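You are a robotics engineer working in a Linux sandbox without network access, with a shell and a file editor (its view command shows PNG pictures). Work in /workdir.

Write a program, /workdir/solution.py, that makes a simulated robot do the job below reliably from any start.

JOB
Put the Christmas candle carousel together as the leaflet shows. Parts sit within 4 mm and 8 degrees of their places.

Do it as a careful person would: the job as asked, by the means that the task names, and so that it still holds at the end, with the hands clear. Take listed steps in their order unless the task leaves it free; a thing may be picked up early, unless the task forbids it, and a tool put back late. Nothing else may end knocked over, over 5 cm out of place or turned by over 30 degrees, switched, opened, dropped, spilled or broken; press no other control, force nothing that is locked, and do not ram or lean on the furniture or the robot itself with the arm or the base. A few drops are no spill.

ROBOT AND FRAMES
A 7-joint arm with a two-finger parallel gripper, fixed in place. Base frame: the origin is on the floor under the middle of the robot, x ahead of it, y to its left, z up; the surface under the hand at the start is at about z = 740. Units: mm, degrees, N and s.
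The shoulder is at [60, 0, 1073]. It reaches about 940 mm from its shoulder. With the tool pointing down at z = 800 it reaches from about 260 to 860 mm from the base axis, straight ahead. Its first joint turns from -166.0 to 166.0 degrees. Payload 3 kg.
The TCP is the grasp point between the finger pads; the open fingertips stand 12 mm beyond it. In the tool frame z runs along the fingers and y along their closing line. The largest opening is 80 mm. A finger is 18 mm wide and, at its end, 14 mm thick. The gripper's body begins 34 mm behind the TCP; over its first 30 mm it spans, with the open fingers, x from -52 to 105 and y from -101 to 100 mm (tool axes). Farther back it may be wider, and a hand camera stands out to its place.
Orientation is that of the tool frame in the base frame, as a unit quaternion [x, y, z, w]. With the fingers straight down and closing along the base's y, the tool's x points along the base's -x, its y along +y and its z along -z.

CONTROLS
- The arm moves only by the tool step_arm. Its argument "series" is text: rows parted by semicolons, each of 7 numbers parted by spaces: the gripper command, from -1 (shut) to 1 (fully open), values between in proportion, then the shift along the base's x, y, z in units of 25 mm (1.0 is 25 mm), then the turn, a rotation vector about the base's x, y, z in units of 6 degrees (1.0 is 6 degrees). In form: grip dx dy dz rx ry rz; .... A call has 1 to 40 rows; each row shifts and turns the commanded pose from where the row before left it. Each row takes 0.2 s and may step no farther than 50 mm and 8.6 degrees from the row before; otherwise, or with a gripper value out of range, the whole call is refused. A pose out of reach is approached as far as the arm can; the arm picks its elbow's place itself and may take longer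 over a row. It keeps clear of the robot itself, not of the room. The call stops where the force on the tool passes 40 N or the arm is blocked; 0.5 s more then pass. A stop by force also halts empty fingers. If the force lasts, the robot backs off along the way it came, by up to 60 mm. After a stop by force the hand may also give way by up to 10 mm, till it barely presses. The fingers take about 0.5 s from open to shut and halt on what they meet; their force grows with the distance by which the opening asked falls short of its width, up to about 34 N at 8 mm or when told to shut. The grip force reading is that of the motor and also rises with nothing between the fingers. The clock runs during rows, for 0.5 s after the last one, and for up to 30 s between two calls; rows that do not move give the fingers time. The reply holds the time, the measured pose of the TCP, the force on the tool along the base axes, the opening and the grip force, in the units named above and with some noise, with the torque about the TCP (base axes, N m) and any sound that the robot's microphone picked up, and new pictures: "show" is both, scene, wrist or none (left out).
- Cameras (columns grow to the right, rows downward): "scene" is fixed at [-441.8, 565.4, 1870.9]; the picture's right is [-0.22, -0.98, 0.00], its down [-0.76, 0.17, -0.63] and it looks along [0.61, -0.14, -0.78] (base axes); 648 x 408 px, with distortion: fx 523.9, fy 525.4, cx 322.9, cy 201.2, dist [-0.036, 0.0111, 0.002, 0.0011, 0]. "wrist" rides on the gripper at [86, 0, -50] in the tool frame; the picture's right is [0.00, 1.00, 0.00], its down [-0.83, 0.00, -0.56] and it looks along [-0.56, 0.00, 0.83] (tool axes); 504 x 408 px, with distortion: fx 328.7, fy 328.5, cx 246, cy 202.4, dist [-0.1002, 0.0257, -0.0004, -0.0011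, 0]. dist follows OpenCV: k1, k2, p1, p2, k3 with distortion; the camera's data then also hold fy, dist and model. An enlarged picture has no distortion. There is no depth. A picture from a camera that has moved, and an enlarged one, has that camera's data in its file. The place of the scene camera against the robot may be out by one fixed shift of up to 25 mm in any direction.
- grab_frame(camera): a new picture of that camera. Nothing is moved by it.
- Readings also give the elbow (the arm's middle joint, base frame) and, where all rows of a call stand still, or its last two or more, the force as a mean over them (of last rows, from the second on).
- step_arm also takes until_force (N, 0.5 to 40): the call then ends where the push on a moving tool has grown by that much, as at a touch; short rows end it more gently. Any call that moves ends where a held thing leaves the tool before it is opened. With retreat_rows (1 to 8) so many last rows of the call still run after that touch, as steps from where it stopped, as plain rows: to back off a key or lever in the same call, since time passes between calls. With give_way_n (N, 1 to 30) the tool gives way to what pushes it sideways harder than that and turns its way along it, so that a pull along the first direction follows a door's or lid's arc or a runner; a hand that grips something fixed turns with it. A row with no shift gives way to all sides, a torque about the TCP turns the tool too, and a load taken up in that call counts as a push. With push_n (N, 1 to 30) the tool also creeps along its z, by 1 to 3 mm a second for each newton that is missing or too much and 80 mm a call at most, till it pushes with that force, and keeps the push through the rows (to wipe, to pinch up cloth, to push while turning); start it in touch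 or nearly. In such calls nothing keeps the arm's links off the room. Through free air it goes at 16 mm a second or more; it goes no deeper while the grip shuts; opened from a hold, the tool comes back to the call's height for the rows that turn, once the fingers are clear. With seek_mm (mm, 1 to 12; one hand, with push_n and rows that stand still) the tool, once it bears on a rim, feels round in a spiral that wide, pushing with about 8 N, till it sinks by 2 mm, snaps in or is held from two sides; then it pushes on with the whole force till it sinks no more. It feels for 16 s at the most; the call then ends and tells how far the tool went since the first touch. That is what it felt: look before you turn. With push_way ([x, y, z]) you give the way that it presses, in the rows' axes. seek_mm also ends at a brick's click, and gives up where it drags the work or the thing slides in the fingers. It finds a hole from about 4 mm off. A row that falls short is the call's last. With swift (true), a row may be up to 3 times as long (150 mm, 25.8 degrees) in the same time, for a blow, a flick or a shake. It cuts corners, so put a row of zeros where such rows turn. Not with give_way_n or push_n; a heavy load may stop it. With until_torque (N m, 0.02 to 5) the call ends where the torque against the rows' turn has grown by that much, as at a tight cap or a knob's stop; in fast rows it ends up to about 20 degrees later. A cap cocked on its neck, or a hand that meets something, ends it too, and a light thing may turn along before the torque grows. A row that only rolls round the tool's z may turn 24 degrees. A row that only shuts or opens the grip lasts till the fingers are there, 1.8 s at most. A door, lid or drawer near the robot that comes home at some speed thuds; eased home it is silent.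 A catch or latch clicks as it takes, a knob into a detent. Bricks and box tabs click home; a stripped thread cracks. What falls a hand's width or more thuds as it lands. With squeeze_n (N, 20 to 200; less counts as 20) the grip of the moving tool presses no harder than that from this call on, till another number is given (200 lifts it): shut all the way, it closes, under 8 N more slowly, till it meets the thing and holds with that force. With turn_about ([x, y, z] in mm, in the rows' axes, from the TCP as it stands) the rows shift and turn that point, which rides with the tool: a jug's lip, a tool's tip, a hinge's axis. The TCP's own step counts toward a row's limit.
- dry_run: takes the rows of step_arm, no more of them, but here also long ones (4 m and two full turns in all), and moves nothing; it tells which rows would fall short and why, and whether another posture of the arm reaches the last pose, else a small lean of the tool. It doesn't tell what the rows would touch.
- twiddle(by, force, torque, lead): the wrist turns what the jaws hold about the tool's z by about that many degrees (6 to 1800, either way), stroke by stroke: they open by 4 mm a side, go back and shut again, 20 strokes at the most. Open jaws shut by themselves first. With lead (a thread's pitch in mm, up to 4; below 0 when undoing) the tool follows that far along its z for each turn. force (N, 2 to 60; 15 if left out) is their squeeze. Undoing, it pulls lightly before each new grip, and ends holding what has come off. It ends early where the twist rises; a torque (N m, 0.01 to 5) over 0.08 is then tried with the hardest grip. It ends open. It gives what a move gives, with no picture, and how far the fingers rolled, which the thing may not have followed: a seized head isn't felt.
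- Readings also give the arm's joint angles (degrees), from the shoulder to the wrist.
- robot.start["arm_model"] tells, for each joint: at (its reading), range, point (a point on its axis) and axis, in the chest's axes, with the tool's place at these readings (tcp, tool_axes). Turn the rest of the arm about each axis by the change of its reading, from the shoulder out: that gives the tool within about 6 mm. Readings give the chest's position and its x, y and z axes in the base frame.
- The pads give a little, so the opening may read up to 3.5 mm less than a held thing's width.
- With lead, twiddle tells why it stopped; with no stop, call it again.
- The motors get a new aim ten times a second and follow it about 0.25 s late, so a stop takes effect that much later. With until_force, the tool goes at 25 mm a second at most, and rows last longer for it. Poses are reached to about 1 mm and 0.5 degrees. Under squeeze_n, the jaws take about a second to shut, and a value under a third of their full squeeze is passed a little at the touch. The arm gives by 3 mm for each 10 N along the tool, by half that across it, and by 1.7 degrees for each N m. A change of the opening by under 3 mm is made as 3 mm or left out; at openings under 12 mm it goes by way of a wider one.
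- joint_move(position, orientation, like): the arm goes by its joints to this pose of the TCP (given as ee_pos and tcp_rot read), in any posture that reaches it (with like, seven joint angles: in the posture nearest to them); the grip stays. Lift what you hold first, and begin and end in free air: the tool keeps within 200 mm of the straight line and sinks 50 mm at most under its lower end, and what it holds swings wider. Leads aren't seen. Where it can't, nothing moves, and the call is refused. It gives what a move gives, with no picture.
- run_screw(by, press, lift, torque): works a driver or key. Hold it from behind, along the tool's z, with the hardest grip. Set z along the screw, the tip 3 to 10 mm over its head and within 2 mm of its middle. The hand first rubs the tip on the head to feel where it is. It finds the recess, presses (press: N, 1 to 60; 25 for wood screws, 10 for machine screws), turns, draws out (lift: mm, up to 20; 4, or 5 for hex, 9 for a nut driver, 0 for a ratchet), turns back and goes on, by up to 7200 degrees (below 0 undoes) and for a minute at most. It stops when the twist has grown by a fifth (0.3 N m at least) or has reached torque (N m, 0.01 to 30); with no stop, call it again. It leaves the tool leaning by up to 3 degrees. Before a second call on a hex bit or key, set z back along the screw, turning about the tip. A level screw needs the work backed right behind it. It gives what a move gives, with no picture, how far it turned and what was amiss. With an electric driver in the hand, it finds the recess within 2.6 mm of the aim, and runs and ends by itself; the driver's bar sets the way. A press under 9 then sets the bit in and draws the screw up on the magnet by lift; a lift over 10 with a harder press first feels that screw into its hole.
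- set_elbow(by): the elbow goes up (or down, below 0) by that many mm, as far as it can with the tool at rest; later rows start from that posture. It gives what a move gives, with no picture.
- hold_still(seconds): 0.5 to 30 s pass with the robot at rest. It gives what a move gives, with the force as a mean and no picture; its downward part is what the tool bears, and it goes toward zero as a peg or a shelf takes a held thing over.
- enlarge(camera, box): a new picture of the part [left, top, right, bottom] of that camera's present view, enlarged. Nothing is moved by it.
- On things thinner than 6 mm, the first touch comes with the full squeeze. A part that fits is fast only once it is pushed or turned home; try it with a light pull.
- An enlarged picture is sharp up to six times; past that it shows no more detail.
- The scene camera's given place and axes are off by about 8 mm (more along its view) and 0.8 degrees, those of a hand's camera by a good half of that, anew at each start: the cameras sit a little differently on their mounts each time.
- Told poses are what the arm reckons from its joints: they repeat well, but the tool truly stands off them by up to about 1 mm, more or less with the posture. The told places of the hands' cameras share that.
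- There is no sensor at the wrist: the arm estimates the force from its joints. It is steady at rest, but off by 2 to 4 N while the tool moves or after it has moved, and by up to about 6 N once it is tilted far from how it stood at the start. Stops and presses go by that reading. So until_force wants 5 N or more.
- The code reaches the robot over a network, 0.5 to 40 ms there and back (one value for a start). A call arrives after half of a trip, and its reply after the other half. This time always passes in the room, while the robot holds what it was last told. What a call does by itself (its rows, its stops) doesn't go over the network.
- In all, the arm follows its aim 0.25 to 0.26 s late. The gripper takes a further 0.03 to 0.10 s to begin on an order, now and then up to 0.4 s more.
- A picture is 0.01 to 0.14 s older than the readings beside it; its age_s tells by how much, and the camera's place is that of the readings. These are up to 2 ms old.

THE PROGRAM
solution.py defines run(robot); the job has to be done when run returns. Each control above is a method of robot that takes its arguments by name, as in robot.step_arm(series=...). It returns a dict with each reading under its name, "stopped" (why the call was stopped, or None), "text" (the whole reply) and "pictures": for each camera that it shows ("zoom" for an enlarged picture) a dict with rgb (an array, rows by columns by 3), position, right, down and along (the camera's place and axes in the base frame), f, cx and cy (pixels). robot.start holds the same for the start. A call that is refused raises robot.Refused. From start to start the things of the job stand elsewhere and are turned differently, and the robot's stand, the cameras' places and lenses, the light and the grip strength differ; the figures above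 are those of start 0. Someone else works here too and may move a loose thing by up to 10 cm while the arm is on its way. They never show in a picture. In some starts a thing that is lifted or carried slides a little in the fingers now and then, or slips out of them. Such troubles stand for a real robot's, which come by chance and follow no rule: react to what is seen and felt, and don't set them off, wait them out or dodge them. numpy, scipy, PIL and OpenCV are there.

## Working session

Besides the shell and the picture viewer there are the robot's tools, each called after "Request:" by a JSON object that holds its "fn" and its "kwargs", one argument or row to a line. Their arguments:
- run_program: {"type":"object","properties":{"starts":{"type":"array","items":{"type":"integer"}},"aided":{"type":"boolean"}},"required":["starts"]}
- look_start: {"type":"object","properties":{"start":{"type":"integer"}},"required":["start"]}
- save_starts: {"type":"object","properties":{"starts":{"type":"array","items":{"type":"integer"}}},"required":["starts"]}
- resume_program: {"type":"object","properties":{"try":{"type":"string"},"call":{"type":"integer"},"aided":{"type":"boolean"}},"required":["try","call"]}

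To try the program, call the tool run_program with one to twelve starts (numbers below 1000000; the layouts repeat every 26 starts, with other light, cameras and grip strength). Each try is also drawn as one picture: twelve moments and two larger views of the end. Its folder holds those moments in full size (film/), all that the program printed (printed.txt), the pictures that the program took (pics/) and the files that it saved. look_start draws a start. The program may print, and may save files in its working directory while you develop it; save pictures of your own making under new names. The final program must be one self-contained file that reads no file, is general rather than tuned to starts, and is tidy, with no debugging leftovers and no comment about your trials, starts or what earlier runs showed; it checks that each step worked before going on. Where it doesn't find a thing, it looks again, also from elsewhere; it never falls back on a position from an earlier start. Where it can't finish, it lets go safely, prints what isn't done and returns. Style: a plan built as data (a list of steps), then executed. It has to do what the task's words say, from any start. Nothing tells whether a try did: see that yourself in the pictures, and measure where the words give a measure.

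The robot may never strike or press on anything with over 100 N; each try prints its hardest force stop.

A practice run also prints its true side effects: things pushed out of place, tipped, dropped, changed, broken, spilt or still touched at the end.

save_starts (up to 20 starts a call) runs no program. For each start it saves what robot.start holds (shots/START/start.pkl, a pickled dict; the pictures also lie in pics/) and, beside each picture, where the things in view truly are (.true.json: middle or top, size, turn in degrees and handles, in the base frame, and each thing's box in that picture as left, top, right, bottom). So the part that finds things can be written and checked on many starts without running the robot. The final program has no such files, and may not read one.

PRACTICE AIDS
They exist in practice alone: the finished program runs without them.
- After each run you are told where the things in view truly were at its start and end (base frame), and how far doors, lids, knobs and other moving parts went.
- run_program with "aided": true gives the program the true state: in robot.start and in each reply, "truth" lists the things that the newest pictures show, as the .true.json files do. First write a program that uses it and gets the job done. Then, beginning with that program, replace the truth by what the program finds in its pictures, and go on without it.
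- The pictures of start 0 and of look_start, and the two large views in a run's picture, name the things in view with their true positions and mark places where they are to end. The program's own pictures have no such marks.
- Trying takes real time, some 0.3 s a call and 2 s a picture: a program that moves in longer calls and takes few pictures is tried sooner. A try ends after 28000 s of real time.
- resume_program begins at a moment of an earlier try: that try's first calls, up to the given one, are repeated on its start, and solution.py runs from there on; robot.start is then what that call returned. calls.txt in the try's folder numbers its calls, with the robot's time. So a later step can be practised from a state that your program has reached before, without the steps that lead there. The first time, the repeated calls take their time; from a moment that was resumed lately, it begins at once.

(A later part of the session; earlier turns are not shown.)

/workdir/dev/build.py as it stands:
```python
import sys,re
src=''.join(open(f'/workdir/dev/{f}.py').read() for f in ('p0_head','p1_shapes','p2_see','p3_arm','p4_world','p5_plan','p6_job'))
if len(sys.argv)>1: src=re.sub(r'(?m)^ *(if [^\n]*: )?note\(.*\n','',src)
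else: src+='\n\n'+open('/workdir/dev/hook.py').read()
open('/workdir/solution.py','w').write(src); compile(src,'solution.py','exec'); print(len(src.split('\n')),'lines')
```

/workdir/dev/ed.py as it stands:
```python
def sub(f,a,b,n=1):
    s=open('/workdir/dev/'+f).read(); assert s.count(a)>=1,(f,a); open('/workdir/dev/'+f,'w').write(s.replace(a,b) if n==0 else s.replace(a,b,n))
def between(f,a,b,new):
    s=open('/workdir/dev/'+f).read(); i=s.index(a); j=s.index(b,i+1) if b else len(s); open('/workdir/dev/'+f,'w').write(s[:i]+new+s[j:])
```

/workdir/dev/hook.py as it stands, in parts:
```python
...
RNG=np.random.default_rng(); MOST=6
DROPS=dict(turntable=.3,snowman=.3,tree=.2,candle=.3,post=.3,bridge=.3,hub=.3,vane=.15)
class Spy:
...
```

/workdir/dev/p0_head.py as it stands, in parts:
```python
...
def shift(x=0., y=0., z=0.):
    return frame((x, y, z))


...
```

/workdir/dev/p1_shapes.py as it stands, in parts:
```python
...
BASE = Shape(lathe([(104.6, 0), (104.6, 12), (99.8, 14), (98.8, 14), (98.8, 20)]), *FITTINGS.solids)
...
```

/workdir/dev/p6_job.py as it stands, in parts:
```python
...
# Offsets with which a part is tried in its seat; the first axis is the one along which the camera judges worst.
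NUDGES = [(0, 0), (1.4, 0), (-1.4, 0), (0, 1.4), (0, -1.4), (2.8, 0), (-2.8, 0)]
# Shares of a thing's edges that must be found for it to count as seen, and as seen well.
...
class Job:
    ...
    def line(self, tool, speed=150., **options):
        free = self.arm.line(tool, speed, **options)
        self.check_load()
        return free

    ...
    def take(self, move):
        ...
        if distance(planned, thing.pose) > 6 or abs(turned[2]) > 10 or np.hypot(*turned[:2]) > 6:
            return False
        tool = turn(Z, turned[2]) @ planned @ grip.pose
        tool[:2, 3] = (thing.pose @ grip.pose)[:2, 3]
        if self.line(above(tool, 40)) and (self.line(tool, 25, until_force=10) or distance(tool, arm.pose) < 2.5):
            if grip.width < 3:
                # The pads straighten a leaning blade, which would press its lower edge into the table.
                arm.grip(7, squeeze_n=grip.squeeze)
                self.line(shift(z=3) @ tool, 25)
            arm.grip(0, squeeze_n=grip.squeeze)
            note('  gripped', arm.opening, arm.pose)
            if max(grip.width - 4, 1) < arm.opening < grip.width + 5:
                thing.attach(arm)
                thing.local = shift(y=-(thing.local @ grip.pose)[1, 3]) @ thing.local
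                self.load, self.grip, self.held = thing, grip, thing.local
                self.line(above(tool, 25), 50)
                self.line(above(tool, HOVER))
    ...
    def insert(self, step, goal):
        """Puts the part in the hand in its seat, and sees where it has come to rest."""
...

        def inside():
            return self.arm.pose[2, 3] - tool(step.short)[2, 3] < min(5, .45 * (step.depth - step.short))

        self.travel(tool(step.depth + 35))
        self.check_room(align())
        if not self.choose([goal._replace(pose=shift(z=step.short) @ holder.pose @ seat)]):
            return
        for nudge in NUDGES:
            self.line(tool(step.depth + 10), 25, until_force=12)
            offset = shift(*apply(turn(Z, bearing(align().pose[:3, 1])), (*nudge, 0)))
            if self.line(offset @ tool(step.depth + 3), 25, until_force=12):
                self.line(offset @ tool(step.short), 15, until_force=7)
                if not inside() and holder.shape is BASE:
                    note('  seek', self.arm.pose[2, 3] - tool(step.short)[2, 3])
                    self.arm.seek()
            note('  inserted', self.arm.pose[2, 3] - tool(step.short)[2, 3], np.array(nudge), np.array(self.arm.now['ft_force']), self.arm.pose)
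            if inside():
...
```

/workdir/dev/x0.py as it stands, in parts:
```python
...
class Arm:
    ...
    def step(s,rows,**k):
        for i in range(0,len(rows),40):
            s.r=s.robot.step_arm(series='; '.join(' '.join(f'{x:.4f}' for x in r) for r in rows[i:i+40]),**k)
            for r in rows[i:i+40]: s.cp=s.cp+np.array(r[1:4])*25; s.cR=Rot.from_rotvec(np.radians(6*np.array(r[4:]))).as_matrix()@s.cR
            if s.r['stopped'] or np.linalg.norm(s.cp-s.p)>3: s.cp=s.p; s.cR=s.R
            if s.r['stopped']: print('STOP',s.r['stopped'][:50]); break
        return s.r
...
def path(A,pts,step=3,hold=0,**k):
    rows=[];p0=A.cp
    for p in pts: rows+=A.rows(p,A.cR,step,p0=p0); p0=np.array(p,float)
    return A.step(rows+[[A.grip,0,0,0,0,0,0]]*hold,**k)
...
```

```bash
cd /workdir/dev; ./lg 026_start71 120 160; echo; ls /workdir/runs | tail -14; cat ins.py; python3 ins.py '026*' | tail -30
```

```text
#27  123   sight vane (520.1 321.5 767.0|42.2 12.8 -28.6) 0.70 175
 126   gripped 9.20 (517.2 334.7 787.9|42.5 13.0 152.3)
 130   sight vane (495.6 342.5 828.6|42.1 12.6 -28.8) 0.72 234
#28  135   sight vane (696.3 243.2 800.3|-131.8 0.3 -27.7) 0.67 235
#29  140 move vane 2.40 10.98 (636.0 382.9 745.3|-6.1 -6.9 -80.0) tool (680.2 380.6 765.7|179.2 0.0 157.3)
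#30  144   sight vane (636.2 383.2 744.9|-5.9 -6.4 -79.4) 0.78 309
 149 STOP step_arm stopped in row 1: the force on the tool passed its limit at 40 N (the readings are from after the stop); the command
 149   gripped 4.10 (680.4 380.3 768.7|179.3 0.1 157.2)
 153   sight vane (636.5 354.9 806.1|-3.2 -7.5 -79.5) 0.31 221
 153   slid (0.8 -2.0 -3.8|-1.5 -1.7 -14.5) 0.67
#31  158   sight vane (639.4 334.7 790.8|60.2 -9.8 -89.8) 0.71 270
#32  158 TROUBLE something has been moved

025_start62
025_start63
026_start65
026_start66
026_start67
026_start68
026_start69
026_start70
026_start71
026_start72
026_start73
026_start74
026_start75
026_start76
import glob,re,sys,numpy as np
from collections import defaultdict
D=defaultdict(list); odd=[]
for f in sorted(sum((glob.glob(f'/workdir/runs/{g}/log.txt') for g in sys.argv[1:]),[])):
    L=open(f).read().split('\n'); kind=None
    for i,l in enumerate(L):
        w=l.split()
        if len(w)>2 and w[1]=='move': kind=w[2]
        if len(w)>2 and w[1]=='inserted':
            m=re.findall(r'\[([^\]]*)\]',l); nud=np.array(m[0].split(),float); F=np.array(m[1].split(),float); r=float(w[2])
            seat=next((x.split()[2:4] for x in L[i+1:i+14] if ' seat ' in x and 'TROUBLE' not in x),['nan','nan'])
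            D[kind].append((r,F[2],np.hypot(*F[:2]),np.abs(nud).max()>0,float(seat[0]),float(seat[1])))
            if kind=='vane' and (abs(r)>1.2 or nud.any()) : odd.append(f"{f.split('/')[3]}:{w[0]} r{r} n{nud} F{F} seat{seat}")
for k,v in D.items():
    v=np.array(v); print(k,len(v),'res',np.percentile(v[:,0],[0,5,50,95,100]).round(1),'fz',np.percentile(v[:,1],[0,5,50,95,100]).round(1),'nudged',int(v[:,3].sum()),'seat',np.nanpercentile(v[:,4],[50,95,100]).round(1),np.nanpercentile(v[:,5],[50,95,100]).round(1))
print('\n'.join(odd[:40]))
turntable 12 res [-0.8 -0.7 -0.3  0.3  0.3] fz [-0.7 -0.5  0.2  2.4  2.8] nudged 0 seat [0.5 1.  1. ] [0.2 0.4 0.5]
snowman 11 res [-0.6 -0.4  0.2  0.8  0.8] fz [-0.9 -0.5  1.4  2.4  2.5] nudged 0 seat [0.6 1.  1. ] [1.  1.1 1.1]
tree 20 res [-0.6 -0.6  0.3  0.8  0.9] fz [-1.5 -1.   0.6  2.5  2.7] nudged 0 seat [0.8 1.5 1.6] [0.4 0.7 0.7]
candle 27 res [-1.8 -0.5  0.7 16.  27. ] fz [-1.5 -0.9  2.   7.8 10. ] nudged 7 seat [0.6 1.1 1.1] [1.2 1.7 1.8]
post 20 res [-0.6 -0.4  0.2  0.7  0.8] fz [-1.  -1.   1.4  2.3  2.7] nudged 0 seat [0.8 1.4 1.5] [0.3 0.5 0.5]
bridge 10 res [-1.2 -1.1 -0.4  0.1  0.2] fz [-1.6 -0.7  1.   2.   2.1] nudged 0 seat [0.7 0.9 0.9] [0.2 0.6 0.7]
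hub 15 res [ 0.2  0.3  0.9 22.7 23.1] fz [-0.9 -0.3  1.6  8.6  8.9] nudged 6 seat [1.  1.2 1.2] [1.2 1.7 1.7]
vane 65 res [-0.5 -0.3  0.4  5.   5.1] fz [-1.5 -0.5  1.4  2.6  4.2] nudged 5 seat [0.6 1.7 7.9] [3.3 4.7 5.8]
026_start65:751 r2.05 n[0. 0.] F[-1.1 -0.7  3.8] seat['7.89', '5.82']
026_start66:704 r2.68 n[0. 0.] F[-0.3 -0.4  4.2] seat['nan', 'nan']
026_start72:708 r5.04 n[0. 0.] F[0.6 0.7 2.6] seat['nan', 'nan']
026_start72:714 r4.97 n[1.4 0. ] F[0.2 0.4 1. ] seat['nan', 'nan']
026_start72:720 r4.97 n[-1.4  0. ] F[ 0.3 -0.9  1.5] seat['nan', 'nan']
026_start72:726 r4.97 n[0.  1.4] F[0.2 1.6 2.6] seat['0.46', '2.98']
026_start72:732 r5.08 n[ 0.  -1.4] F[-0.4  1.3  0.9] seat['0.46', '2.98']
026_start72:737 r0.08 n[2.8 0. ] F[1.1 1.2 2.5] seat['0.46', '2.98']
```

```bash
cd /workdir/dev; for s in 66 68 70 76; do echo == $s; ./tr 026_start$s 24; done; cat /workdir/runs/026_start66/printed.txt | cut -c1-300
```

```text
== 66

 244 DROP candle (159.2 608.4 969.9|-15.7 -0.3 -0.2)
 245 the candle slipped out of the fingers
 719 the vane is not in its seat
 734 the vane is not where it was
 744 no vane can be taken x47
== 68

 134 DROP turntable (458.2 555.5 830.6|1.2 -0.2 -0.1)
 135 the turntable slipped out of the fingers
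 154 the turntable could not be gripped x3
 206 the turntable is not where it was
 225 the turntable could not be gripped
 239 the turntable is not where it was
 307 forget vane (44.9 693.3 745.8|-90.0 -9.4 -90.0)
 307 no turntable can be taken
 350 the turntable could not be gripped
 418 no turntable can be taken
 461 the turntable could not be gripped
 475 something has been moved
 497 DROP turntable (485.1 549.8 764.1|-11.8 -0.1 0.3)
 550 the tree is not where it was
 574 DROP tree (247.4 767.3 930.2|-15.0 -0.1 -0.0)
 575 the tree slipped out of the fingers
 612 no tree can be taken x27
== 70

 174 DROP tree (454.2 316.1 930.6|169.8 -0.2 -0.2)
 175 the tree slipped out of the fingers
 225 DROP candle (289.0 467.1 816.5|-5.9 0.0 0.0)
 227 the candle slipped out of the fingers
 356 DROP hub (323.1 264.5 890.8|48.7 0.2 -0.0)
 357 the hub slipped out of the fingers
 378 DROP hub (323.5 264.2 765.1|48.5 -0.1 0.1)
 385 something has been moved
 447 unload (400.0 592.0 740.3|60.0 0.0 0.0)
 456 the hub does not go in
 584 something has been moved
 708 DROP vane (791.0 -12.9 816.7|130.8 0.2 -29.1)
 710 the vane slipped out of the fingers
== 76

 233 DROP candle (542.9 297.9 850.7|29.8 -1.7 0.2)
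 234 the candle slipped out of the fingers
 259 DROP candle (605.9 107.3 850.3|6.0 -0.0 0.1)
 260 the candle slipped out of the fingers
 304 no candle can be taken x27
1159 END cpu 387.16 wall 3149.39 | ['Not done: vane'] | drops: ['candle'] | troubles 50
```

```bash
cd /workdir/dev; mkdir -p old5; cp p*.py hook.py old5/; cat > /tmp/e.py <<'E'
import sys; sys.path.insert(0,'/workdir/dev')
from ed import *
sub('p6_job.py',"min(5, .45 * (step.depth - step.short))","min(5, .27 * (step.depth - step.short))")
sub('p6_job.py',"NUDGES = [(0, 0), (1.4, 0), (-1.4, 0), (0, 1.4), (0, -1.4), (2.8, 0), (-2.8, 0)]",
"NUDGES = [(0, 0), (1.4, 0), (-1.4, 0), (2.8, 0), (-2.8, 0), (0, 1.4), (0, -1.4),\n          (2, 1.4), (2, -1.4), (-2, 1.4), (-2, -1.4), (4.2, 0), (-4.2, 0)]")
sub('p6_job.py',"        for nudge in NUDGES:\n","        for nudge in NUDGES[:5 if holder.shape is BASE else None]:\n")
sub('p6_job.py',"self.line(shift(z=3) @ tool, 25)","self.line(shift(z=4.5) @ tool, 25)")
sub('hook.py',"DROPS=dict(turntable=.3,snowman=.3,tree=.2,candle=.3,post=.3,bridge=.3,hub=.3,vane=.15)","DROPS={}")
E
python3 /tmp/e.py; python3 build.py; ./lg 026_start72 690 745 | cut -c1-150; ./lg 026_start66 690 720 | cut -c1-150; df -h /workdir | tail -1
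```

```text
1864 lines
 692   gripped 9.40 (738.0 128.5 775.7|-130.1 0.2 152.1)
 696   sight vane (756.1 116.0 817.6|-130.4 -0.1 -28.5) 0.76 230
#128  702   sight vane (431.0 409.5 951.6|-63.2 0.3 -0.2) 0.73 230
#129  705   sight vane (431.9 409.4 926.7|-63.1 0.2 -0.0) 0.76 230
#130  707   stop in row 4:  [0.6 0.7 2.7] [433.8 407.6 938.9]
 708   inserted 5.04 [0 0] [0.6 0.7 2.6] (433.7 407.6 939.0|-62.7 0.2 -178.4)
 711   sight vane (431.7 409.0 926.6|-63.2 0.2 0.2) 0.75 230
#131  713   stop in row 4:  [0.1 0.5 3.4] [433.7 409.4 939.2]
 714   inserted 4.97 [1.4 0. ] [0.2 0.4 1. ] (432.7 408.5 939.0|-62.7 0.2 -178.5)
 717   sight vane (431.8 409.5 926.9|-63.3 0.1 0.5) 0.76 230
#132  719   stop in row 4:  [-0.4 -0.1  2.3] [435.1 406.7 938.7]
 720   inserted 4.97 [-1.4  0. ] [ 0.3 -0.9  1.5] (434.0 406.4 939.0|-62.3 0.3 -178.8)
 723   sight vane (431.6 409.5 927.0|-63.0 0.2 0.2) 0.76 228
#133  725   stop in row 4:  [0.4 1.4 2.6] [433.  406.7 938.9]
 726   inserted 4.97 [0.  1.4] [0.2 1.6 2.6] (432.9 406.7 938.9|-62.4 0.3 -178.6)
 729   sight vane (432.2 409.3 926.4|-63.0 0.2 0.5) 0.77 230
#134  731   stop in row 4:  [-1.2  1.   2.1] [435.4 408.4 939.2]
 732   inserted 5.08 [ 0.  -1.4] [-0.4  1.3  0.9] (434.5 408.5 939.1|-62.4 0.3 -178.6)
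 735   sight vane (431.7 409.4 926.3|-62.9 0.3 0.3) 0.76 231
#135  737   inserted 0.08 [2.8 0. ] [1.1 1.2 2.5] (431.8 409.9 934.1|-62.4 0.3 -178.6)
#136  742 spin hub (422.0 428.4 885.2|-3.0 -0.1 0.3) (418.8 430.0 885.2|0.8 1.2 2.2) [78.6 78.4 26.5 28.1]
 742   sight hub (418.8 430.0 885.2|0.8 1.3 2.2) 0.79 1121
 742   sight vane (429.8 411.0 902.3|-59.2 5.5 -0.5) 0.73 226
 742   seat 0.46 2.98
 742   seat 0.46 2.98
 742   seat 0.46 2.98
 742 move vane 32 8.06 (683.8 266.7 745.2|-2.6 -6.5 -79.8) tool (684.8 268.6 754.7|178.5 0.0 180.0)
 690   gripped 9.40 (734.1 142.1 776.2|-46.5 0.3 -152.2)
 694   sight vane (719.9 125.6 816.7|132.6 -0.2 -28.3) 0.61 84
#129  699   sight vane (425.9 484.5 952.9|52.7 -1.6 -1.5) 0.75 86
#130  699   sight hub (412.4 468.5 884.9|52.8 -1.7 -0.7) 0.71 1312
 702   sight vane (425.2 485.3 927.4|52.9 -1.5 -0.6) 0.77 83
#131  702   sight hub (412.6 468.8 884.9|52.8 -1.6 -0.7) 0.64 1199
 704   inserted 2.68 [0 0] [-0.3 -0.4  4.2] (426.0 487.8 938.0|-126.4 2.1 -180.0)
#132  709   sight hub (412.1 467.9 884.9|52.7 -0.8 -0.2) 0.76 1226
 709   sight vane (423.5 485.6 911.0|51.4 0.8 -2.2) 0.25 225
#133 #134 #135  719   sight vane (423.7 485.7 906.7|51.9 0.2 -0.6) 0.23 547
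 719 TROUBLE the vane is not in its seat
/dev/vda        252G  3.1G   79G   4% /
```

Request:
{"fn": "run_program", "kwargs": {
  "starts": [100,101,102,103,104,105,106,107,108,109,110,111]
}}

```text
start 100: the program ran to its end; ended at 1182 s after 769 calls; force stops 0; side effects: none; picture: runs/027_start100/film.png
truly, at the start (base frame, mm): carousel base middle [413.0, 504.0, 768.0], turned -40.0 degrees; carousel turntable middle [267.0, 811.0, 813.0], turned 14.0 degrees; wooden tree middle [196.0, 519.0, 769.0], turned 168.0 degrees; wooden tree middle [15.0, 735.0, 769.0], turned 69.0 degrees; wooden snowman middle [502.0, 224.0, 764.0], turned -4.0 degrees; carousel post middle [110.0, 745.0, 811.0], turned -38.0 degrees; carousel candle middle [198.0, 677.0, 781.0], turned -38.0 degrees; carousel post middle [154.0, 711.0, 811.0], turned -38.0 degrees; carousel candle middle [242.0, 644.0, 781.0], turned -38.0 degrees; carousel bridge middle [259.0, 402.0, 746.0], turned -34.0 degrees; fan hub middle [388.0, 289.0, 762.0], turned -6.0 degrees; fan vane middle [636.0, 513.0, 751.0], turned 141.0 degrees; fan vane middle [641.0, 92.0, 752.0], turned 34.0 degrees; fan vane middle [879.0, 295.0, 752.0], turned -19.0 degrees; fan vane middle [686.0, 368.0, 751.0], turned -74.0 degrees; fan vane middle [798.0, 350.0, 752.0], turned -139.0 degrees
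truly, at the end (base frame, mm): carousel base middle [413.0, 504.0, 768.0], turned -40.0 degrees; carousel turntable middle [413.0, 504.0, 837.0], turned 21.0 degrees; wooden tree middle [418.0, 537.0, 801.0], turned 144.0 degrees; wooden tree middle [382.0, 491.0, 801.0], turned 119.0 degrees; wooden snowman middle [440.0, 482.0, 796.0], turned -99.0 degrees; carousel post middle [469.0, 456.0, 813.0], turned -120.0 degrees; carousel candle middle [463.0, 564.0, 799.0], turned 51.0 degrees; carousel post middle [356.0, 551.0, 813.0], turned -25.0 degrees; carousel candle middle [363.0, 445.0, 799.0], turned -69.0 degrees; carousel bridge middle [412.0, 504.0, 857.0], turned -40.0 degrees; fan hub middle [413.0, 504.0, 907.0], turned 22.0 degrees; fan vane middle [367.0, 540.0, 904.0], turned 142.0 degrees; fan vane middle [468.0, 525.0, 904.0], turned 22.0 degrees; fan vane middle [421.0, 562.0, 904.0], turned 82.0 degrees; fan vane middle [358.0, 481.0, 904.0], turned -158.0 degrees; fan vane middle [459.0, 467.0, 904.0], turned -38.0 degrees
 769 END cpu 399.62 wall 4464.67 | ['The carousel is put together.'] | drops: [] | troubles 3

start 101: the program ran to its end; ended at 1698 s after 559 calls; force stops 0; side effects: none; picture: runs/027_start101/film.png
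truly, at the start (base frame, mm): carousel base middle [488.0, 346.0, 768.0], turned -45.0 degrees; carousel turntable middle [389.0, 536.0, 813.0], turned 131.0 degrees; wooden tree middle [183.0, 721.0, 769.0], turned 20.0 degrees; wooden tree middle [277.0, 758.0, 769.0], turned -48.0 degrees; wooden snowman middle [272.0, 319.0, 764.0], turned 47.0 degrees; carousel post middle [179.0, 550.0, 811.0], turned -36.0 degrees; carousel candle middle [269.0, 484.0, 781.0], turned -36.0 degrees; carousel post middle [224.0, 517.0, 811.0], turned -36.0 degrees; carousel candle middle [313.0, 451.0, 781.0], turned -36.0 degrees; carousel bridge middle [139.0, 440.0, 746.0], turned 158.0 degrees; fan hub middle [712.0, 368.0, 762.0], turned 87.0 degrees; fan vane middle [591.0, 487.0, 752.0], turned 82.0 degrees; fan vane middle [768.0, -61.0, 752.0], turned -47.0 degrees; fan vane middle [454.0, 161.0, 752.0], turned -27.0 degrees; fan vane middle [742.0, 259.0, 751.0], turned -163.0 degrees; fan vane middle [836.0, 131.0, 752.0], turned 152.0 degrees
truly, at the end (base frame, mm): carousel base middle [487.0, 346.0, 768.0], turned -45.0 degrees; carousel turntable middle [488.0, 346.0, 837.0], turned 136.0 degrees; wooden tree middle [496.0, 380.0, 801.0], turned -9.0 degrees; wooden tree middle [455.0, 337.0, 801.0], turned -47.0 degrees; wooden snowman middle [512.0, 322.0, 796.0], turned -28.0 degrees; carousel post middle [216.0, 542.0, 811.0], turned -50.0 degrees; carousel candle middle [542.0, 401.0, 799.0], turned -13.0 degrees; carousel post middle [540.0, 294.0, 813.0], turned -104.0 degrees; carousel candle middle [432.0, 291.0, 799.0], turned -88.0 degrees; carousel bridge middle [139.0, 440.0, 746.0], turned 158.0 degrees; fan hub middle [712.0, 368.0,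 762.0], turned 87.0 degrees; fan vane middle [52.0, 656.0, 751.0], turned 86.0 degrees; fan vane middle [768.0, -61.0, 752.0], turned -47.0 degrees; fan vane middle [655.0, 12.0, 751.0], turned -4.0 degrees; fan vane middle [742.0, 259.0, 751.0], turned -163.0 degrees; fan vane middle [836.0, 131.0, 752.0], turned 152.0 degrees
 559 END cpu 2966.37 wall 7767.36 | ['Not done: post, bridge, hub, vane'] | drops: [] | troubles 29

start 102: the program ran to its end; ended at 1025 s after 702 calls; force stops 0; side effects: none; picture: runs/027_start102/film.png
truly, at the start (base frame, mm): carousel base middle [684.0, 113.0, 768.0], turned -84.0 degrees; carousel turntable middle [726.0, 343.0, 813.0], turned 162.0 degrees; wooden tree middle [536.0, 212.0, 769.0], turned -97.0 degrees; wooden tree middle [635.0, 465.0, 769.0], turned -111.0 degrees; wooden snowman middle [447.0, -328.0, 764.0], turned 29.0 degrees; carousel post middle [540.0, 463.0, 811.0], turned -90.0 degrees; carousel candle middle [540.0, 352.0, 781.0], turned -90.0 degrees; carousel post middle [540.0, 408.0, 811.0], turned -90.0 degrees; carousel candle middle [540.0, 297.0, 781.0], turned -90.0 degrees; carousel bridge middle [440.0, 417.0, 746.0], turned -99.0 degrees; fan hub middle [467.0, -78.0, 762.0], turned -30.0 degrees; fan vane middle [504.0, 42.0, 752.0], turned -179.0 degrees; fan vane middle [638.0, -107.0, 752.0], turned -101.0 degrees; fan vane middle [459.0, -177.0, 751.0], turned -36.0 degrees; fan vane middle [779.0, -193.0, 752.0], turned -28.0 degrees; fan vane middle [694.0, -315.0, 752.0], turned -177.0 degrees
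truly, at the end (base frame, mm): carousel base middle [683.0, 113.0, 768.0], turned -84.0 degrees; carousel turntable middle [683.0, 113.0, 837.0], turned 97.0 degrees; wooden tree middle [652.0, 126.0, 801.0], turned -32.0 degrees; wooden tree middle [710.0, 134.0, 801.0], turned -164.0 degrees; wooden snowman middle [687.0, 79.0, 796.0], turned 20.0 degrees; carousel post middle [675.0, 187.0, 813.0], turned -84.0 degrees; carousel candle middle [760.0, 121.0, 799.0], turned 8.0 degrees; carousel post middle [691.0, 40.0, 813.0], turned -175.0 degrees; carousel candle middle [605.0, 105.0, 799.0], turned -113.0 degrees; carousel bridge middle [683.0, 113.0, 857.0], turned -84.0 degrees; fan hub middle [683.0, 113.0, 907.0], turned -26.0 degrees; fan vane middle [688.0, 54.0, 904.0], turned -86.0 degrees; fan vane middle [736.0, 87.0, 904.0], turned -26.0 degrees; fan vane middle [732.0, 146.0, 904.0], turned 34.0 degrees; fan vane middle [679.0, 172.0, 904.0], turned 94.0 degrees; fan vane middle [635.0, 80.0, 904.0], turned -146.0 degrees
 702 END cpu 353.39 wall 3928.90 | ['The carousel is put together.'] | drops: [] | troubles 1

start 103: the program ran to its end; ended at 1468 s after 1029 calls; force stops 0; side effects: none; picture: runs/027_start103/film.png
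truly, at the start (base frame, mm): carousel base middle [513.0, 452.0, 768.0], turned 49.0 degrees; carousel turntable middle [378.0, 659.0, 813.0], turned -125.0 degrees; wooden tree middle [389.0, 830.0, 769.0], turned 37.0 degrees; wooden tree middle [87.0, 599.0, 769.0], turned -80.0 degrees; wooden snowman middle [458.0, 301.0, 764.0], turned -99.0 degrees; carousel post middle [148.0, 642.0, 811.0], turned -46.0 degrees; carousel candle middle [225.0, 562.0, 781.0], turned -46.0 degrees; carousel post middle [186.0, 602.0, 811.0], turned -46.0 degrees; carousel candle middle [262.0, 522.0, 781.0], turned -46.0 degrees; carousel bridge middle [234.0, 429.0, 746.0], turned -35.0 degrees; fan hub middle [625.0, 140.0, 762.0], turned -178.0 degrees; fan vane middle [696.0, 47.0, 752.0], turned 154.0 degrees; fan vane middle [728.0, 420.0, 752.0], turned -11.0 degrees; fan vane middle [525.0, 215.0, 752.0], turned -144.0 degrees; fan vane middle [765.0, 286.0, 751.0], turned -72.0 degrees; fan vane middle [806.0, 200.0, 764.0], turned 39.0 degrees
truly, at the end (base frame, mm): carousel base middle [512.0, 449.0, 768.0], turned 47.0 degrees; carousel turntable middle [512.0, 449.0, 837.0], turned 167.0 degrees; wooden tree middle [545.0, 441.0, 801.0], turned 175.0 degrees; wooden tree middle [501.0, 482.0, 801.0], turned -169.0 degrees; wooden snowman middle [488.0, 424.0, 796.0], turned 70.0 degrees; carousel post middle [562.0, 503.0, 813.0], turned -118.0 degrees; carousel candle middle [455.0, 502.0, 799.0], turned 64.0 degrees; carousel post middle [461.0, 395.0, 813.0], turned -76.0 degrees; carousel candle middle [569.0, 396.0, 799.0], turned -99.0 degrees; carousel bridge middle [512.0, 449.0, 857.0], turned 47.0 degrees; fan hub middle [511.0, 449.0, 907.0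], turned -133.0 degrees; fan vane middle [569.0, 436.0, 904.0], turned -13.0 degrees; fan vane middle [454.0, 462.0, 904.0], turned 167.0 degrees; fan vane middle [528.0, 393.0, 904.0], turned -73.0 degrees; fan vane middle [494.0, 506.0, 907.0], turned 107.0 degrees; fan vane middle [552.0, 493.0, 904.0], turned 47.0 degrees
1029 END cpu 356.68 wall 5172.77 | ['The carousel is put together.'] | drops: [] | troubles 23

start 104: the program ran to its end; ended at 1076 s after 740 calls; force stops 0; side effects: none; picture: runs/027_start104/film.png
truly, at the start (base frame, mm): carousel base middle [488.0, 354.0, 768.0], turned -45.0 degrees; carousel turntable middle [335.0, 612.0, 813.0], turned -127.0 degrees; wooden tree middle [490.0, 669.0, 769.0], turned 39.0 degrees; wooden tree middle [100.0, 499.0, 769.0], turned -123.0 degrees; wooden snowman middle [676.0, 4.0, 764.0], turned 131.0 degrees; carousel post middle [196.0, 568.0, 811.0], turned -45.0 degrees; carousel candle middle [274.0, 489.0, 781.0], turned -45.0 degrees; carousel post middle [235.0, 529.0, 811.0], turned -45.0 degrees; carousel candle middle [313.0, 450.0, 781.0], turned -45.0 degrees; carousel bridge middle [241.0, 389.0, 746.0], turned 142.0 degrees; fan hub middle [541.0, 108.0, 762.0], turned 83.0 degrees; fan vane middle [623.0, 434.0, 752.0], turned -41.0 degrees; fan vane middle [655.0, 199.0, 764.0], turned 46.0 degrees; fan vane middle [416.0, 149.0, 752.0], turned 137.0 degrees; fan vane middle [742.0, 288.0, 751.0], turned 158.0 degrees; fan vane middle [830.0, 165.0, 752.0], turned -26.0 degrees
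truly, at the end (base frame, mm): carousel base middle [488.0, 354.0, 768.0], turned -45.0 degrees; carousel turntable middle [488.0, 354.0, 837.0], turned -105.0 degrees; wooden tree middle [455.0, 345.0, 801.0], turned 40.0 degrees; wooden tree middle [497.0, 387.0, 801.0], turned -153.0 degrees; wooden snowman middle [513.0, 330.0, 796.0], turned 116.0 degrees; carousel post middle [436.0, 406.0, 813.0], turned 37.0 degrees; carousel candle middle [543.0, 409.0, 799.0], turned -14.0 degrees; carousel post middle [540.0, 302.0, 813.0], turned -122.0 degrees; carousel candle middle [433.0, 299.0, 799.0], turned -75.0 degrees; carousel bridge middle [488.0, 354.0, 857.0], turned 135.0 degrees; fan hub middle [488.0, 354.0, 907.0], turned 136.0 degrees; fan vane middle [432.0, 337.0, 904.0], turned -164.0 degrees; fan vane middle [545.0, 370.0, 904.0], turned 16.0 degrees; fan vane middle [503.0, 411.0, 904.0], turned 76.0 degrees; fan vane middle [474.0, 297.0, 904.0], turned -104.0 degrees; fan vane middle [446.0, 395.0, 904.0], turned 136.0 degrees
 740 END cpu 310.66 wall 3962.80 | ['The carousel is put together.'] | drops: [] | troubles 1

start 105: the program ran to its end; ended at 995 s after 689 calls; force stops 0; side effects: none; picture: runs/027_start105/film.png
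truly, at the start (base frame, mm): carousel base middle [478.0, -5.0, 768.0], turned -12.0 degrees; carousel turntable middle [611.0, 246.0, 813.0], turned 14.0 degrees; wooden tree middle [486.0, 465.0, 769.0], turned 29.0 degrees; wooden tree middle [738.0, 408.0, 769.0], turned 79.0 degrees; wooden snowman middle [319.0, 45.0, 764.0], turned -54.0 degrees; carousel post middle [451.0, 362.0, 811.0], turned -106.0 degrees; carousel candle middle [421.0, 255.0, 781.0], turned -106.0 degrees; carousel post middle [436.0, 309.0, 811.0], turned -106.0 degrees; carousel candle middle [406.0, 203.0, 781.0], turned -106.0 degrees; carousel bridge middle [303.0, 290.0, 746.0], turned 109.0 degrees; fan hub middle [387.0, -366.0, 762.0], turned 177.0 degrees; fan vane middle [332.0, -199.0, 752.0], turned 162.0 degrees; fan vane middle [678.0, 116.0, 752.0], turned 43.0 degrees; fan vane middle [559.0, -224.0, 751.0], turned 55.0 degrees; fan vane middle [356.0, -453.0, 751.0], turned -158.0 degrees; fan vane middle [620.0, -320.0, 752.0], turned -4.0 degrees
truly, at the end (base frame, mm): carousel base middle [478.0, -5.0, 768.0], turned -12.0 degrees; carousel turntable middle [478.0, -4.0, 837.0], turned 47.0 degrees; wooden tree middle [510.0, -12.0, 801.0], turned 18.0 degrees; wooden snowman middle [454.0, -30.0, 796.0], turned -156.0 degrees; carousel post middle [550.0, -20.0, 813.0], turned -132.0 degrees; carousel candle middle [461.0, -81.0, 799.0], turned -87.0 degrees; carousel post middle [405.0, 11.0, 813.0], turned -132.0 degrees; carousel candle middle [494.0, 71.0, 799.0], turned -117.0 degrees; carousel bridge middle [477.0, -5.0, 857.0], turned -12.0 degrees; fan hub middle [478.0, -5.0, 907.0], turned -130.0 degrees; fan vane middle [516.0, 41.0, 908.0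], turned 50.0 degrees; fan vane middle [536.0, -15.0, 904.0], turned -10.0 degrees; fan vane middle [419.0, 5.0, 905.0], turned 170.0 degrees; fan vane middle [498.0, -60.0, 904.0], turned -70.0 degrees; fan vane middle [440.0, -50.0, 904.0], turned -130.0 degrees; fan vane middle [457.0, 51.0, 904.0], turned 110.0 degrees
 689 END cpu 310.37 wall 3878.13 | ['The carousel is put together.'] | drops: [] | troubles 1

start 106: the program ran to its end; ended at 1756 s after 548 calls; force stops 0; side effects: cc candle1 on the floor; picture: runs/027_start106/film.png
truly, at the start (base frame, mm): carousel base middle [404.0, 457.0, 768.0], turned -45.0 degrees; carousel turntable middle [324.0, 688.0, 813.0], turned 37.0 degrees; wooden tree middle [236.0, 803.0, 769.0], turned -129.0 degrees; wooden tree middle [194.0, 674.0, 769.0], turned -83.0 degrees; wooden snowman middle [513.0, 173.0, 764.0], turned -100.0 degrees; carousel post middle [115.0, 627.0, 811.0], turned -61.0 degrees; carousel candle middle [169.0, 530.0, 781.0], turned -61.0 degrees; carousel post middle [142.0, 579.0, 811.0], turned -61.0 degrees; carousel candle middle [197.0, 482.0, 781.0], turned -61.0 degrees; carousel bridge middle [95.0, 470.0, 746.0], turned 136.0 degrees; fan hub middle [238.0, 375.0, 762.0], turned 172.0 degrees; fan vane middle [567.0, 82.0, 752.0], turned 5.0 degrees; fan vane middle [428.0, 241.0, 752.0], turned -37.0 degrees; fan vane middle [624.0, 459.0, 752.0], turned 46.0 degrees; fan vane middle [802.0, 263.0, 752.0], turned -2.0 degrees; fan vane middle [817.0, 112.0, 752.0], turned 158.0 degrees
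truly, at the end (base frame, mm): carousel base middle [447.0, 416.0, 768.0], turned -32.0 degrees; carousel turntable middle [448.0, 416.0, 837.0], turned 16.0 degrees; wooden tree middle [415.0, 407.0, 801.0], turned 171.0 degrees; wooden tree middle [456.0, 449.0, 801.0], turned -127.0 degrees; wooden snowman middle [472.0, 392.0, 796.0], turned -130.0 degrees; carousel post middle [115.0, 627.0, 811.0], turned -61.0 degrees; carousel candle middle [515.0, 431.0, 768.0], turned 16.0 degrees; carousel post middle [142.0, 579.0, 811.0], turned -61.0 degrees; carousel bridge middle [95.0, 470.0, 746.0], turned 136.0 degrees; fan hub middle [238.0, 375.0, 762.0], turned 172.0 degrees; fan vane middle [567.0, 82.0, 752.0], turned 5.0 degrees; fan vane middle [-45.0, 689.0, 751.0], turned 87.0 degrees; fan vane middle [753.0, -52.0, 751.0], turned -3.0 degrees; fan vane middle [802.0, 263.0, 752.0], turned -2.0 degrees; fan vane middle [817.0, 112.0, 752.0], turned 158.0 degrees; fan vane middle [706.0, 300.0, 752.0], turned 60.0 degrees
 548 END cpu 2739.56 wall 7681.02 | ['Not done: candle, post, bridge, hub, vane'] | drops: [] | troubles 31

start 107: the program ran to its end; ended at 1181 s after 805 calls; force stops 0; side effects: none; picture: runs/027_start107/film.png
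truly, at the start (base frame, mm): carousel base middle [428.0, 442.0, 768.0], turned -50.0 degrees; carousel turntable middle [303.0, 704.0, 813.0], turned -49.0 degrees; wooden tree middle [315.0, 565.0, 769.0], turned 38.0 degrees; wooden tree middle [190.0, 691.0, 769.0], turned 94.0 degrees; wooden snowman middle [807.0, 108.0, 764.0], turned -170.0 degrees; carousel post middle [117.0, 651.0, 811.0], turned -48.0 degrees; carousel candle middle [191.0, 568.0, 781.0], turned -48.0 degrees; carousel post middle [154.0, 610.0, 811.0], turned -48.0 degrees; carousel candle middle [227.0, 527.0, 781.0], turned -48.0 degrees; carousel bridge middle [111.0, 491.0, 746.0], turned -47.0 degrees; fan hub middle [628.0, 354.0, 762.0], turned 103.0 degrees; fan vane middle [576.0, 147.0, 752.0], turned -47.0 degrees; fan vane middle [282.0, 254.0, 741.0], turned -5.0 degrees; fan vane middle [449.0, 221.0, 752.0], turned 51.0 degrees; fan vane middle [694.0, 237.0, 752.0], turned 105.0 degrees; fan vane middle [633.0, 43.0, 752.0], turned 171.0 degrees
truly, at the end (base frame, mm): carousel base middle [428.0, 442.0, 768.0], turned -50.0 degrees; carousel turntable middle [428.0, 441.0, 837.0], turned -110.0 degrees; wooden tree middle [440.0, 473.0, 801.0], turned 18.0 degrees; wooden tree middle [395.0, 436.0, 801.0], turned 164.0 degrees; wooden snowman middle [450.0, 415.0, 796.0], turned -176.0 degrees; carousel post middle [380.0, 498.0, 813.0], turned -50.0 degrees; carousel candle middle [488.0, 492.0, 799.0], turned 57.0 degrees; carousel post middle [476.0, 386.0, 813.0], turned -51.0 degrees; carousel candle middle [368.0, 391.0, 799.0], turned -62.0 degrees; carousel bridge middle [429.0, 442.0, 857.0], turned -50.0 degrees; fan hub middle [428.0, 442.0, 907.0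], turned 130.0 degrees; fan vane middle [466.0, 396.0, 904.0], turned -50.0 degrees; fan vane middle [408.0, 386.0, 904.0], turned -110.0 degrees; fan vane middle [391.0, 487.0, 904.0], turned 130.0 degrees; fan vane middle [486.0, 451.0, 904.0], turned 10.0 degrees; fan vane middle [370.0, 432.0, 904.0], turned -170.0 degrees
 805 END cpu 446.43 wall 4647.06 | ['The carousel is put together.'] | drops: [] | troubles 4

start 108: the program ran to its end; ended at 1068 s after 704 calls; force stops 1, the hardest at 40 N; side effects: none; picture: runs/027_start108/film.png
truly, at the start (base frame, mm): carousel base middle [523.0, 381.0, 768.0], turned -49.0 degrees; carousel turntable middle [400.0, 567.0, 813.0], turned 45.0 degrees; wooden tree middle [351.0, 315.0, 769.0], turned 16.0 degrees; wooden tree middle [375.0, 724.0, 769.0], turned 75.0 degrees; wooden snowman middle [428.0, 89.0, 764.0], turned -9.0 degrees; carousel post middle [193.0, 557.0, 811.0], turned -44.0 degrees; carousel candle middle [273.0, 480.0, 781.0], turned -44.0 degrees; carousel post middle [233.0, 519.0, 811.0], turned -44.0 degrees; carousel candle middle [313.0, 442.0, 781.0], turned -44.0 degrees; carousel bridge middle [116.0, 509.0, 746.0], turned 132.0 degrees; fan hub middle [510.0, 133.0, 762.0], turned 43.0 degrees; fan vane middle [899.0, 79.0, 752.0], turned -114.0 degrees; fan vane middle [740.0, 308.0, 751.0], turned -22.0 degrees; fan vane middle [706.0, -84.0, 752.0], turned -83.0 degrees; fan vane middle [437.0, 213.0, 751.0], turned 93.0 degrees; fan vane middle [682.0, 260.0, 752.0], turned -54.0 degrees
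truly, at the end (base frame, mm): carousel base middle [523.0, 381.0, 768.0], turned -49.0 degrees; carousel turntable middle [523.0, 381.0, 837.0], turned 12.0 degrees; wooden tree middle [533.0, 413.0, 801.0], turned 12.0 degrees; wooden tree middle [490.0, 374.0, 801.0], turned -94.0 degrees; wooden snowman middle [545.0, 355.0, 796.0], turned -42.0 degrees; carousel post middle [571.0, 325.0, 813.0], turned -124.0 degrees; carousel candle middle [581.0, 433.0, 799.0], turned -16.0 degrees; carousel post middle [474.0, 437.0, 813.0], turned -34.0 degrees; carousel candle middle [463.0, 330.0, 799.0], turned -77.0 degrees; carousel bridge middle [523.0, 381.0, 857.0], turned 131.0 degrees; fan hub middle [523.0, 381.0, 907.0], turned 71.0 degrees; fan vane middle [504.0, 326.0, 904.0], turned -109.0 degrees; fan vane middle [580.0, 393.0, 904.0], turned 11.0 degrees; fan vane middle [484.0, 426.0, 904.0], turned 131.0 degrees; fan vane middle [542.0, 437.0, 904.0], turned 71.0 degrees; fan vane middle [465.0, 370.0, 904.0], turned -169.0 degrees
 704 END cpu 345.24 wall 3952.97 | ['The carousel is put together.'] | drops: [] | troubles 1

start 109: the program ran to its end; ended at 1141 s after 733 calls; force stops 0; side effects: none; picture: runs/027_start109/film.png
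truly, at the start (base frame, mm): carousel base middle [544.0, 362.0, 768.0], turned -44.0 degrees; carousel turntable middle [528.0, 669.0, 813.0], turned -94.0 degrees; wooden tree middle [173.0, 550.0, 769.0], turned 154.0 degrees; wooden tree middle [396.0, 585.0, 769.0], turned 170.0 degrees; wooden snowman middle [824.0, 209.0, 764.0], turned 164.0 degrees; carousel post middle [262.0, 567.0, 811.0], turned -44.0 degrees; carousel candle middle [341.0, 489.0, 781.0], turned -44.0 degrees; carousel post middle [301.0, 528.0, 811.0], turned -44.0 degrees; carousel candle middle [381.0, 451.0, 781.0], turned -44.0 degrees; carousel bridge middle [278.0, 413.0, 746.0], turned 143.0 degrees; fan hub middle [584.0, 126.0, 762.0], turned -90.0 degrees; fan vane middle [772.0, 337.0, 752.0], turned 96.0 degrees; fan vane middle [482.0, 174.0, 752.0], turned -177.0 degrees; fan vane middle [716.0, 76.0, 751.0], turned -54.0 degrees; fan vane middle [907.0, -68.0, 751.0], turned 6.0 degrees; fan vane middle [732.0, -44.0, 752.0], turned -149.0 degrees
truly, at the end (base frame, mm): carousel base middle [544.0, 362.0, 768.0], turned -43.0 degrees; carousel turntable middle [544.0, 362.0, 837.0], turned -103.0 degrees; wooden tree middle [512.0, 353.0, 801.0], turned -70.0 degrees; wooden tree middle [552.0, 395.0, 801.0], turned 142.0 degrees; wooden snowman middle [569.0, 339.0, 796.0], turned 30.0 degrees; carousel post middle [598.0, 311.0, 813.0], turned -118.0 degrees; carousel candle middle [597.0, 418.0, 799.0], turned -12.0 degrees; carousel post middle [490.0, 413.0, 813.0], turned -103.0 degrees; carousel candle middle [490.0, 306.0, 799.0], turned -88.0 degrees; carousel bridge middle [544.0, 362.0, 857.0], turned 137.0 degrees; fan hub middle [544.0, 362.0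, 907.0], turned -44.0 degrees; fan vane middle [559.0, 420.0, 906.0], turned 76.0 degrees; fan vane middle [587.0, 321.0, 904.0], turned -44.0 degrees; fan vane middle [502.0, 403.0, 904.0], turned 136.0 degrees; fan vane middle [530.0, 305.0, 904.0], turned -104.0 degrees; fan vane middle [488.0, 346.0, 904.0], turned -164.0 degrees
 733 END cpu 374.40 wall 4288.74 | ['The carousel is put together.'] | drops: [] | troubles 3

start 110: the program ran to its end; ended at 922 s after 664 calls; force stops 0; side effects: none; picture: runs/027_start110/film.png
truly, at the start (base frame, mm): carousel base middle [342.0, 410.0, 768.0], turned 129.0 degrees; carousel turntable middle [250.0, 674.0, 813.0], turned -180.0 degrees; wooden tree middle [451.0, 542.0, 769.0], turned -127.0 degrees; wooden tree middle [62.0, 821.0, 769.0], turned -108.0 degrees; wooden snowman middle [505.0, -13.0, 764.0], turned -130.0 degrees; carousel post middle [39.0, 664.0, 811.0], turned -48.0 degrees; carousel candle middle [113.0, 582.0, 781.0], turned -48.0 degrees; carousel post middle [75.0, 623.0, 811.0], turned -48.0 degrees; carousel candle middle [150.0, 541.0, 781.0], turned -48.0 degrees; carousel bridge middle [63.0, 487.0, 746.0], turned -49.0 degrees; fan hub middle [394.0, 157.0, 762.0], turned 119.0 degrees; fan vane middle [480.0, 300.0, 764.0], turned 47.0 degrees; fan vane middle [691.0, 436.0, 751.0], turned 13.0 degrees; fan vane middle [619.0, 319.0, 752.0], turned -43.0 degrees; fan vane middle [615.0, -49.0, 752.0], turned -117.0 degrees; fan vane middle [492.0, 84.0, 752.0], turned -146.0 degrees
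truly, at the end (base frame, mm): carousel base middle [342.0, 409.0, 768.0], turned 129.0 degrees; carousel turntable middle [342.0, 409.0, 837.0], turned 129.0 degrees; wooden tree middle [355.0, 442.0, 801.0], turned -88.0 degrees; wooden tree middle [309.0, 404.0, 801.0], turned 171.0 degrees; wooden snowman middle [364.0, 383.0, 796.0], turned -151.0 degrees; carousel post middle [389.0, 352.0, 813.0], turned -51.0 degrees; carousel candle middle [281.0, 360.0, 799.0], turned 26.0 degrees; carousel post middle [295.0, 467.0, 813.0], turned -51.0 degrees; carousel candle middle [403.0, 458.0, 799.0], turned -66.0 degrees; carousel bridge middle [342.0, 409.0, 857.0], turned -51.0 degrees; fan hub middle [342.0, 409.0, 907.0], turned 131.0 degrees; fan vane middle [323.0, 354.0, 904.0], turned -109.0 degrees; fan vane middle [285.0, 398.0, 904.0], turned -169.0 degrees; fan vane middle [361.0, 465.0, 904.0], turned 71.0 degrees; fan vane middle [303.0, 454.0, 904.0], turned 131.0 degrees; fan vane middle [381.0, 365.0, 904.0], turned -49.0 degrees
 664 END cpu 237.01 wall 3362.29 | ['The carousel is put together.'] | drops: [] | troubles 0

start 111: the program ran to its end; ended at 1050 s after 717 calls; force stops 0; side effects: none; picture: runs/027_start111/film.png
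truly, at the start (base frame, mm): carousel base middle [417.0, 417.0, 768.0], turned -45.0 degrees; carousel turntable middle [429.0, 647.0, 813.0], turned 45.0 degrees; wooden tree middle [280.0, 739.0, 769.0], turned -97.0 degrees; wooden tree middle [252.0, 609.0, 769.0], turned -30.0 degrees; wooden snowman middle [344.0, 268.0, 764.0], turned -178.0 degrees; carousel post middle [106.0, 643.0, 811.0], turned -43.0 degrees; carousel candle middle [187.0, 567.0, 781.0], turned -43.0 degrees; carousel post middle [146.0, 605.0, 811.0], turned -43.0 degrees; carousel candle middle [227.0, 529.0, 781.0], turned -43.0 degrees; carousel bridge middle [121.0, 502.0, 746.0], turned -34.0 degrees; fan hub middle [230.0, 368.0, 762.0], turned -101.0 degrees; fan vane middle [426.0, 224.0, 752.0], turned 39.0 degrees; fan vane middle [603.0, 98.0, 752.0], turned 140.0 degrees; fan vane middle [613.0, 487.0, 752.0], turned -122.0 degrees; fan vane middle [804.0, 139.0, 751.0], turned -17.0 degrees; fan vane middle [746.0, 346.0, 752.0], turned 59.0 degrees
truly, at the end (base frame, mm): carousel base middle [415.0, 415.0, 768.0], turned -46.0 degrees; carousel turntable middle [416.0, 415.0, 837.0], turned 16.0 degrees; wooden tree middle [384.0, 405.0, 801.0], turned -66.0 degrees; wooden tree middle [424.0, 448.0, 801.0], turned -44.0 degrees; wooden snowman middle [441.0, 391.0, 796.0], turned 122.0 degrees; carousel post middle [466.0, 361.0, 813.0], turned -136.0 degrees; carousel candle middle [472.0, 469.0, 799.0], turned 51.0 degrees; carousel post middle [364.0, 468.0, 813.0], turned -32.0 degrees; carousel candle middle [359.0, 361.0, 799.0], turned -76.0 degrees; carousel bridge middle [416.0, 414.0, 857.0], turned -46.0 degrees; fan hub middle [416.0, 415.0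, 907.0], turned -107.0 degrees; fan vane middle [456.0, 372.0, 904.0], turned -47.0 degrees; fan vane middle [359.0, 401.0, 904.0], turned -167.0 degrees; fan vane middle [399.0, 358.0, 904.0], turned -107.0 degrees; fan vane middle [432.0, 471.0, 904.0], turned 73.0 degrees; fan vane middle [375.0, 457.0, 904.0], turned 133.0 degrees
 717 END cpu 336.85 wall 4074.52 | ['The carousel is put together.'] | drops: [] | troubles 1
```

```bash
cd /workdir/dev; for s in 101 106 103 105 108 100 107 109; do echo == $s; ./tr 027_start$s 30; done; ls /workdir/runs/027_start101
```

```text
== 101

 272 STOP joint_move the held thing left the tool; the commanded pose is now the measured one [ 256.
 272 SOUND heard: thud
 273 the post slipped out of the fingers
 287 something has been moved
 323 no post can be taken x27
== 106

  49 something has been moved
 238 SOUND heard: thud
 249 the candle is not in its seat x2
 304 no candle can be taken x28
== 103

 181 the tree is not where it was x22
 832 something has been moved
== 105

 520 something has been moved
 543 unload (515.6 -421.0 755.1|-177.2 0.0 -28.0)
== 108

  55 STOP step_arm stopped in row 1: the force on the tool passed its limit at 40 N (the readings ar
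  77 something has been moved
== 100

 403 something has been moved
 413 unload (586.7 76.9 746.1|0.0 -9.4 -90.0)
 553 something has been moved
 655 REFUSED joint_move it found no way there; nothing moved
 704 unload (609.5 214.3 755.1|48.1 0.0 -28.0)
 722 the vane is not where it was
== 107

 274 unload (272.0 688.0 740.3|90.0 0.0 0.0)
 285 the candle does not go in
 384 STOP step_arm stopped in row 1: the held thing left the tool; the commanded pose is now the mea
 385 the bridge slipped out of the fingers
 649 STOP joint_move the held thing left the tool; the commanded pose is now the measured one [734.5
 650 the vane slipped out of the fingers
 671 unload (785.9 -48.2 776.3|177.5 31.2 -23.3)
 685 the vane is not where it was
== 109

  91 something has been moved
 101 unload (689.9 32.0 746.1|150.0 -9.4 -90.0)
 116 something has been moved
 126 forget vane (689.9 32.0 745.8|150.0 -9.4 -90.0)
 319 STOP step_arm stopped in row 3: it sank and bears again, or is held from two sides; the command
 591 something has been moved
calls.txt
film
film.png
log.txt
pics
printed.txt
shots.pkl
shots0.pkl
shots1.pkl
solution.py
```

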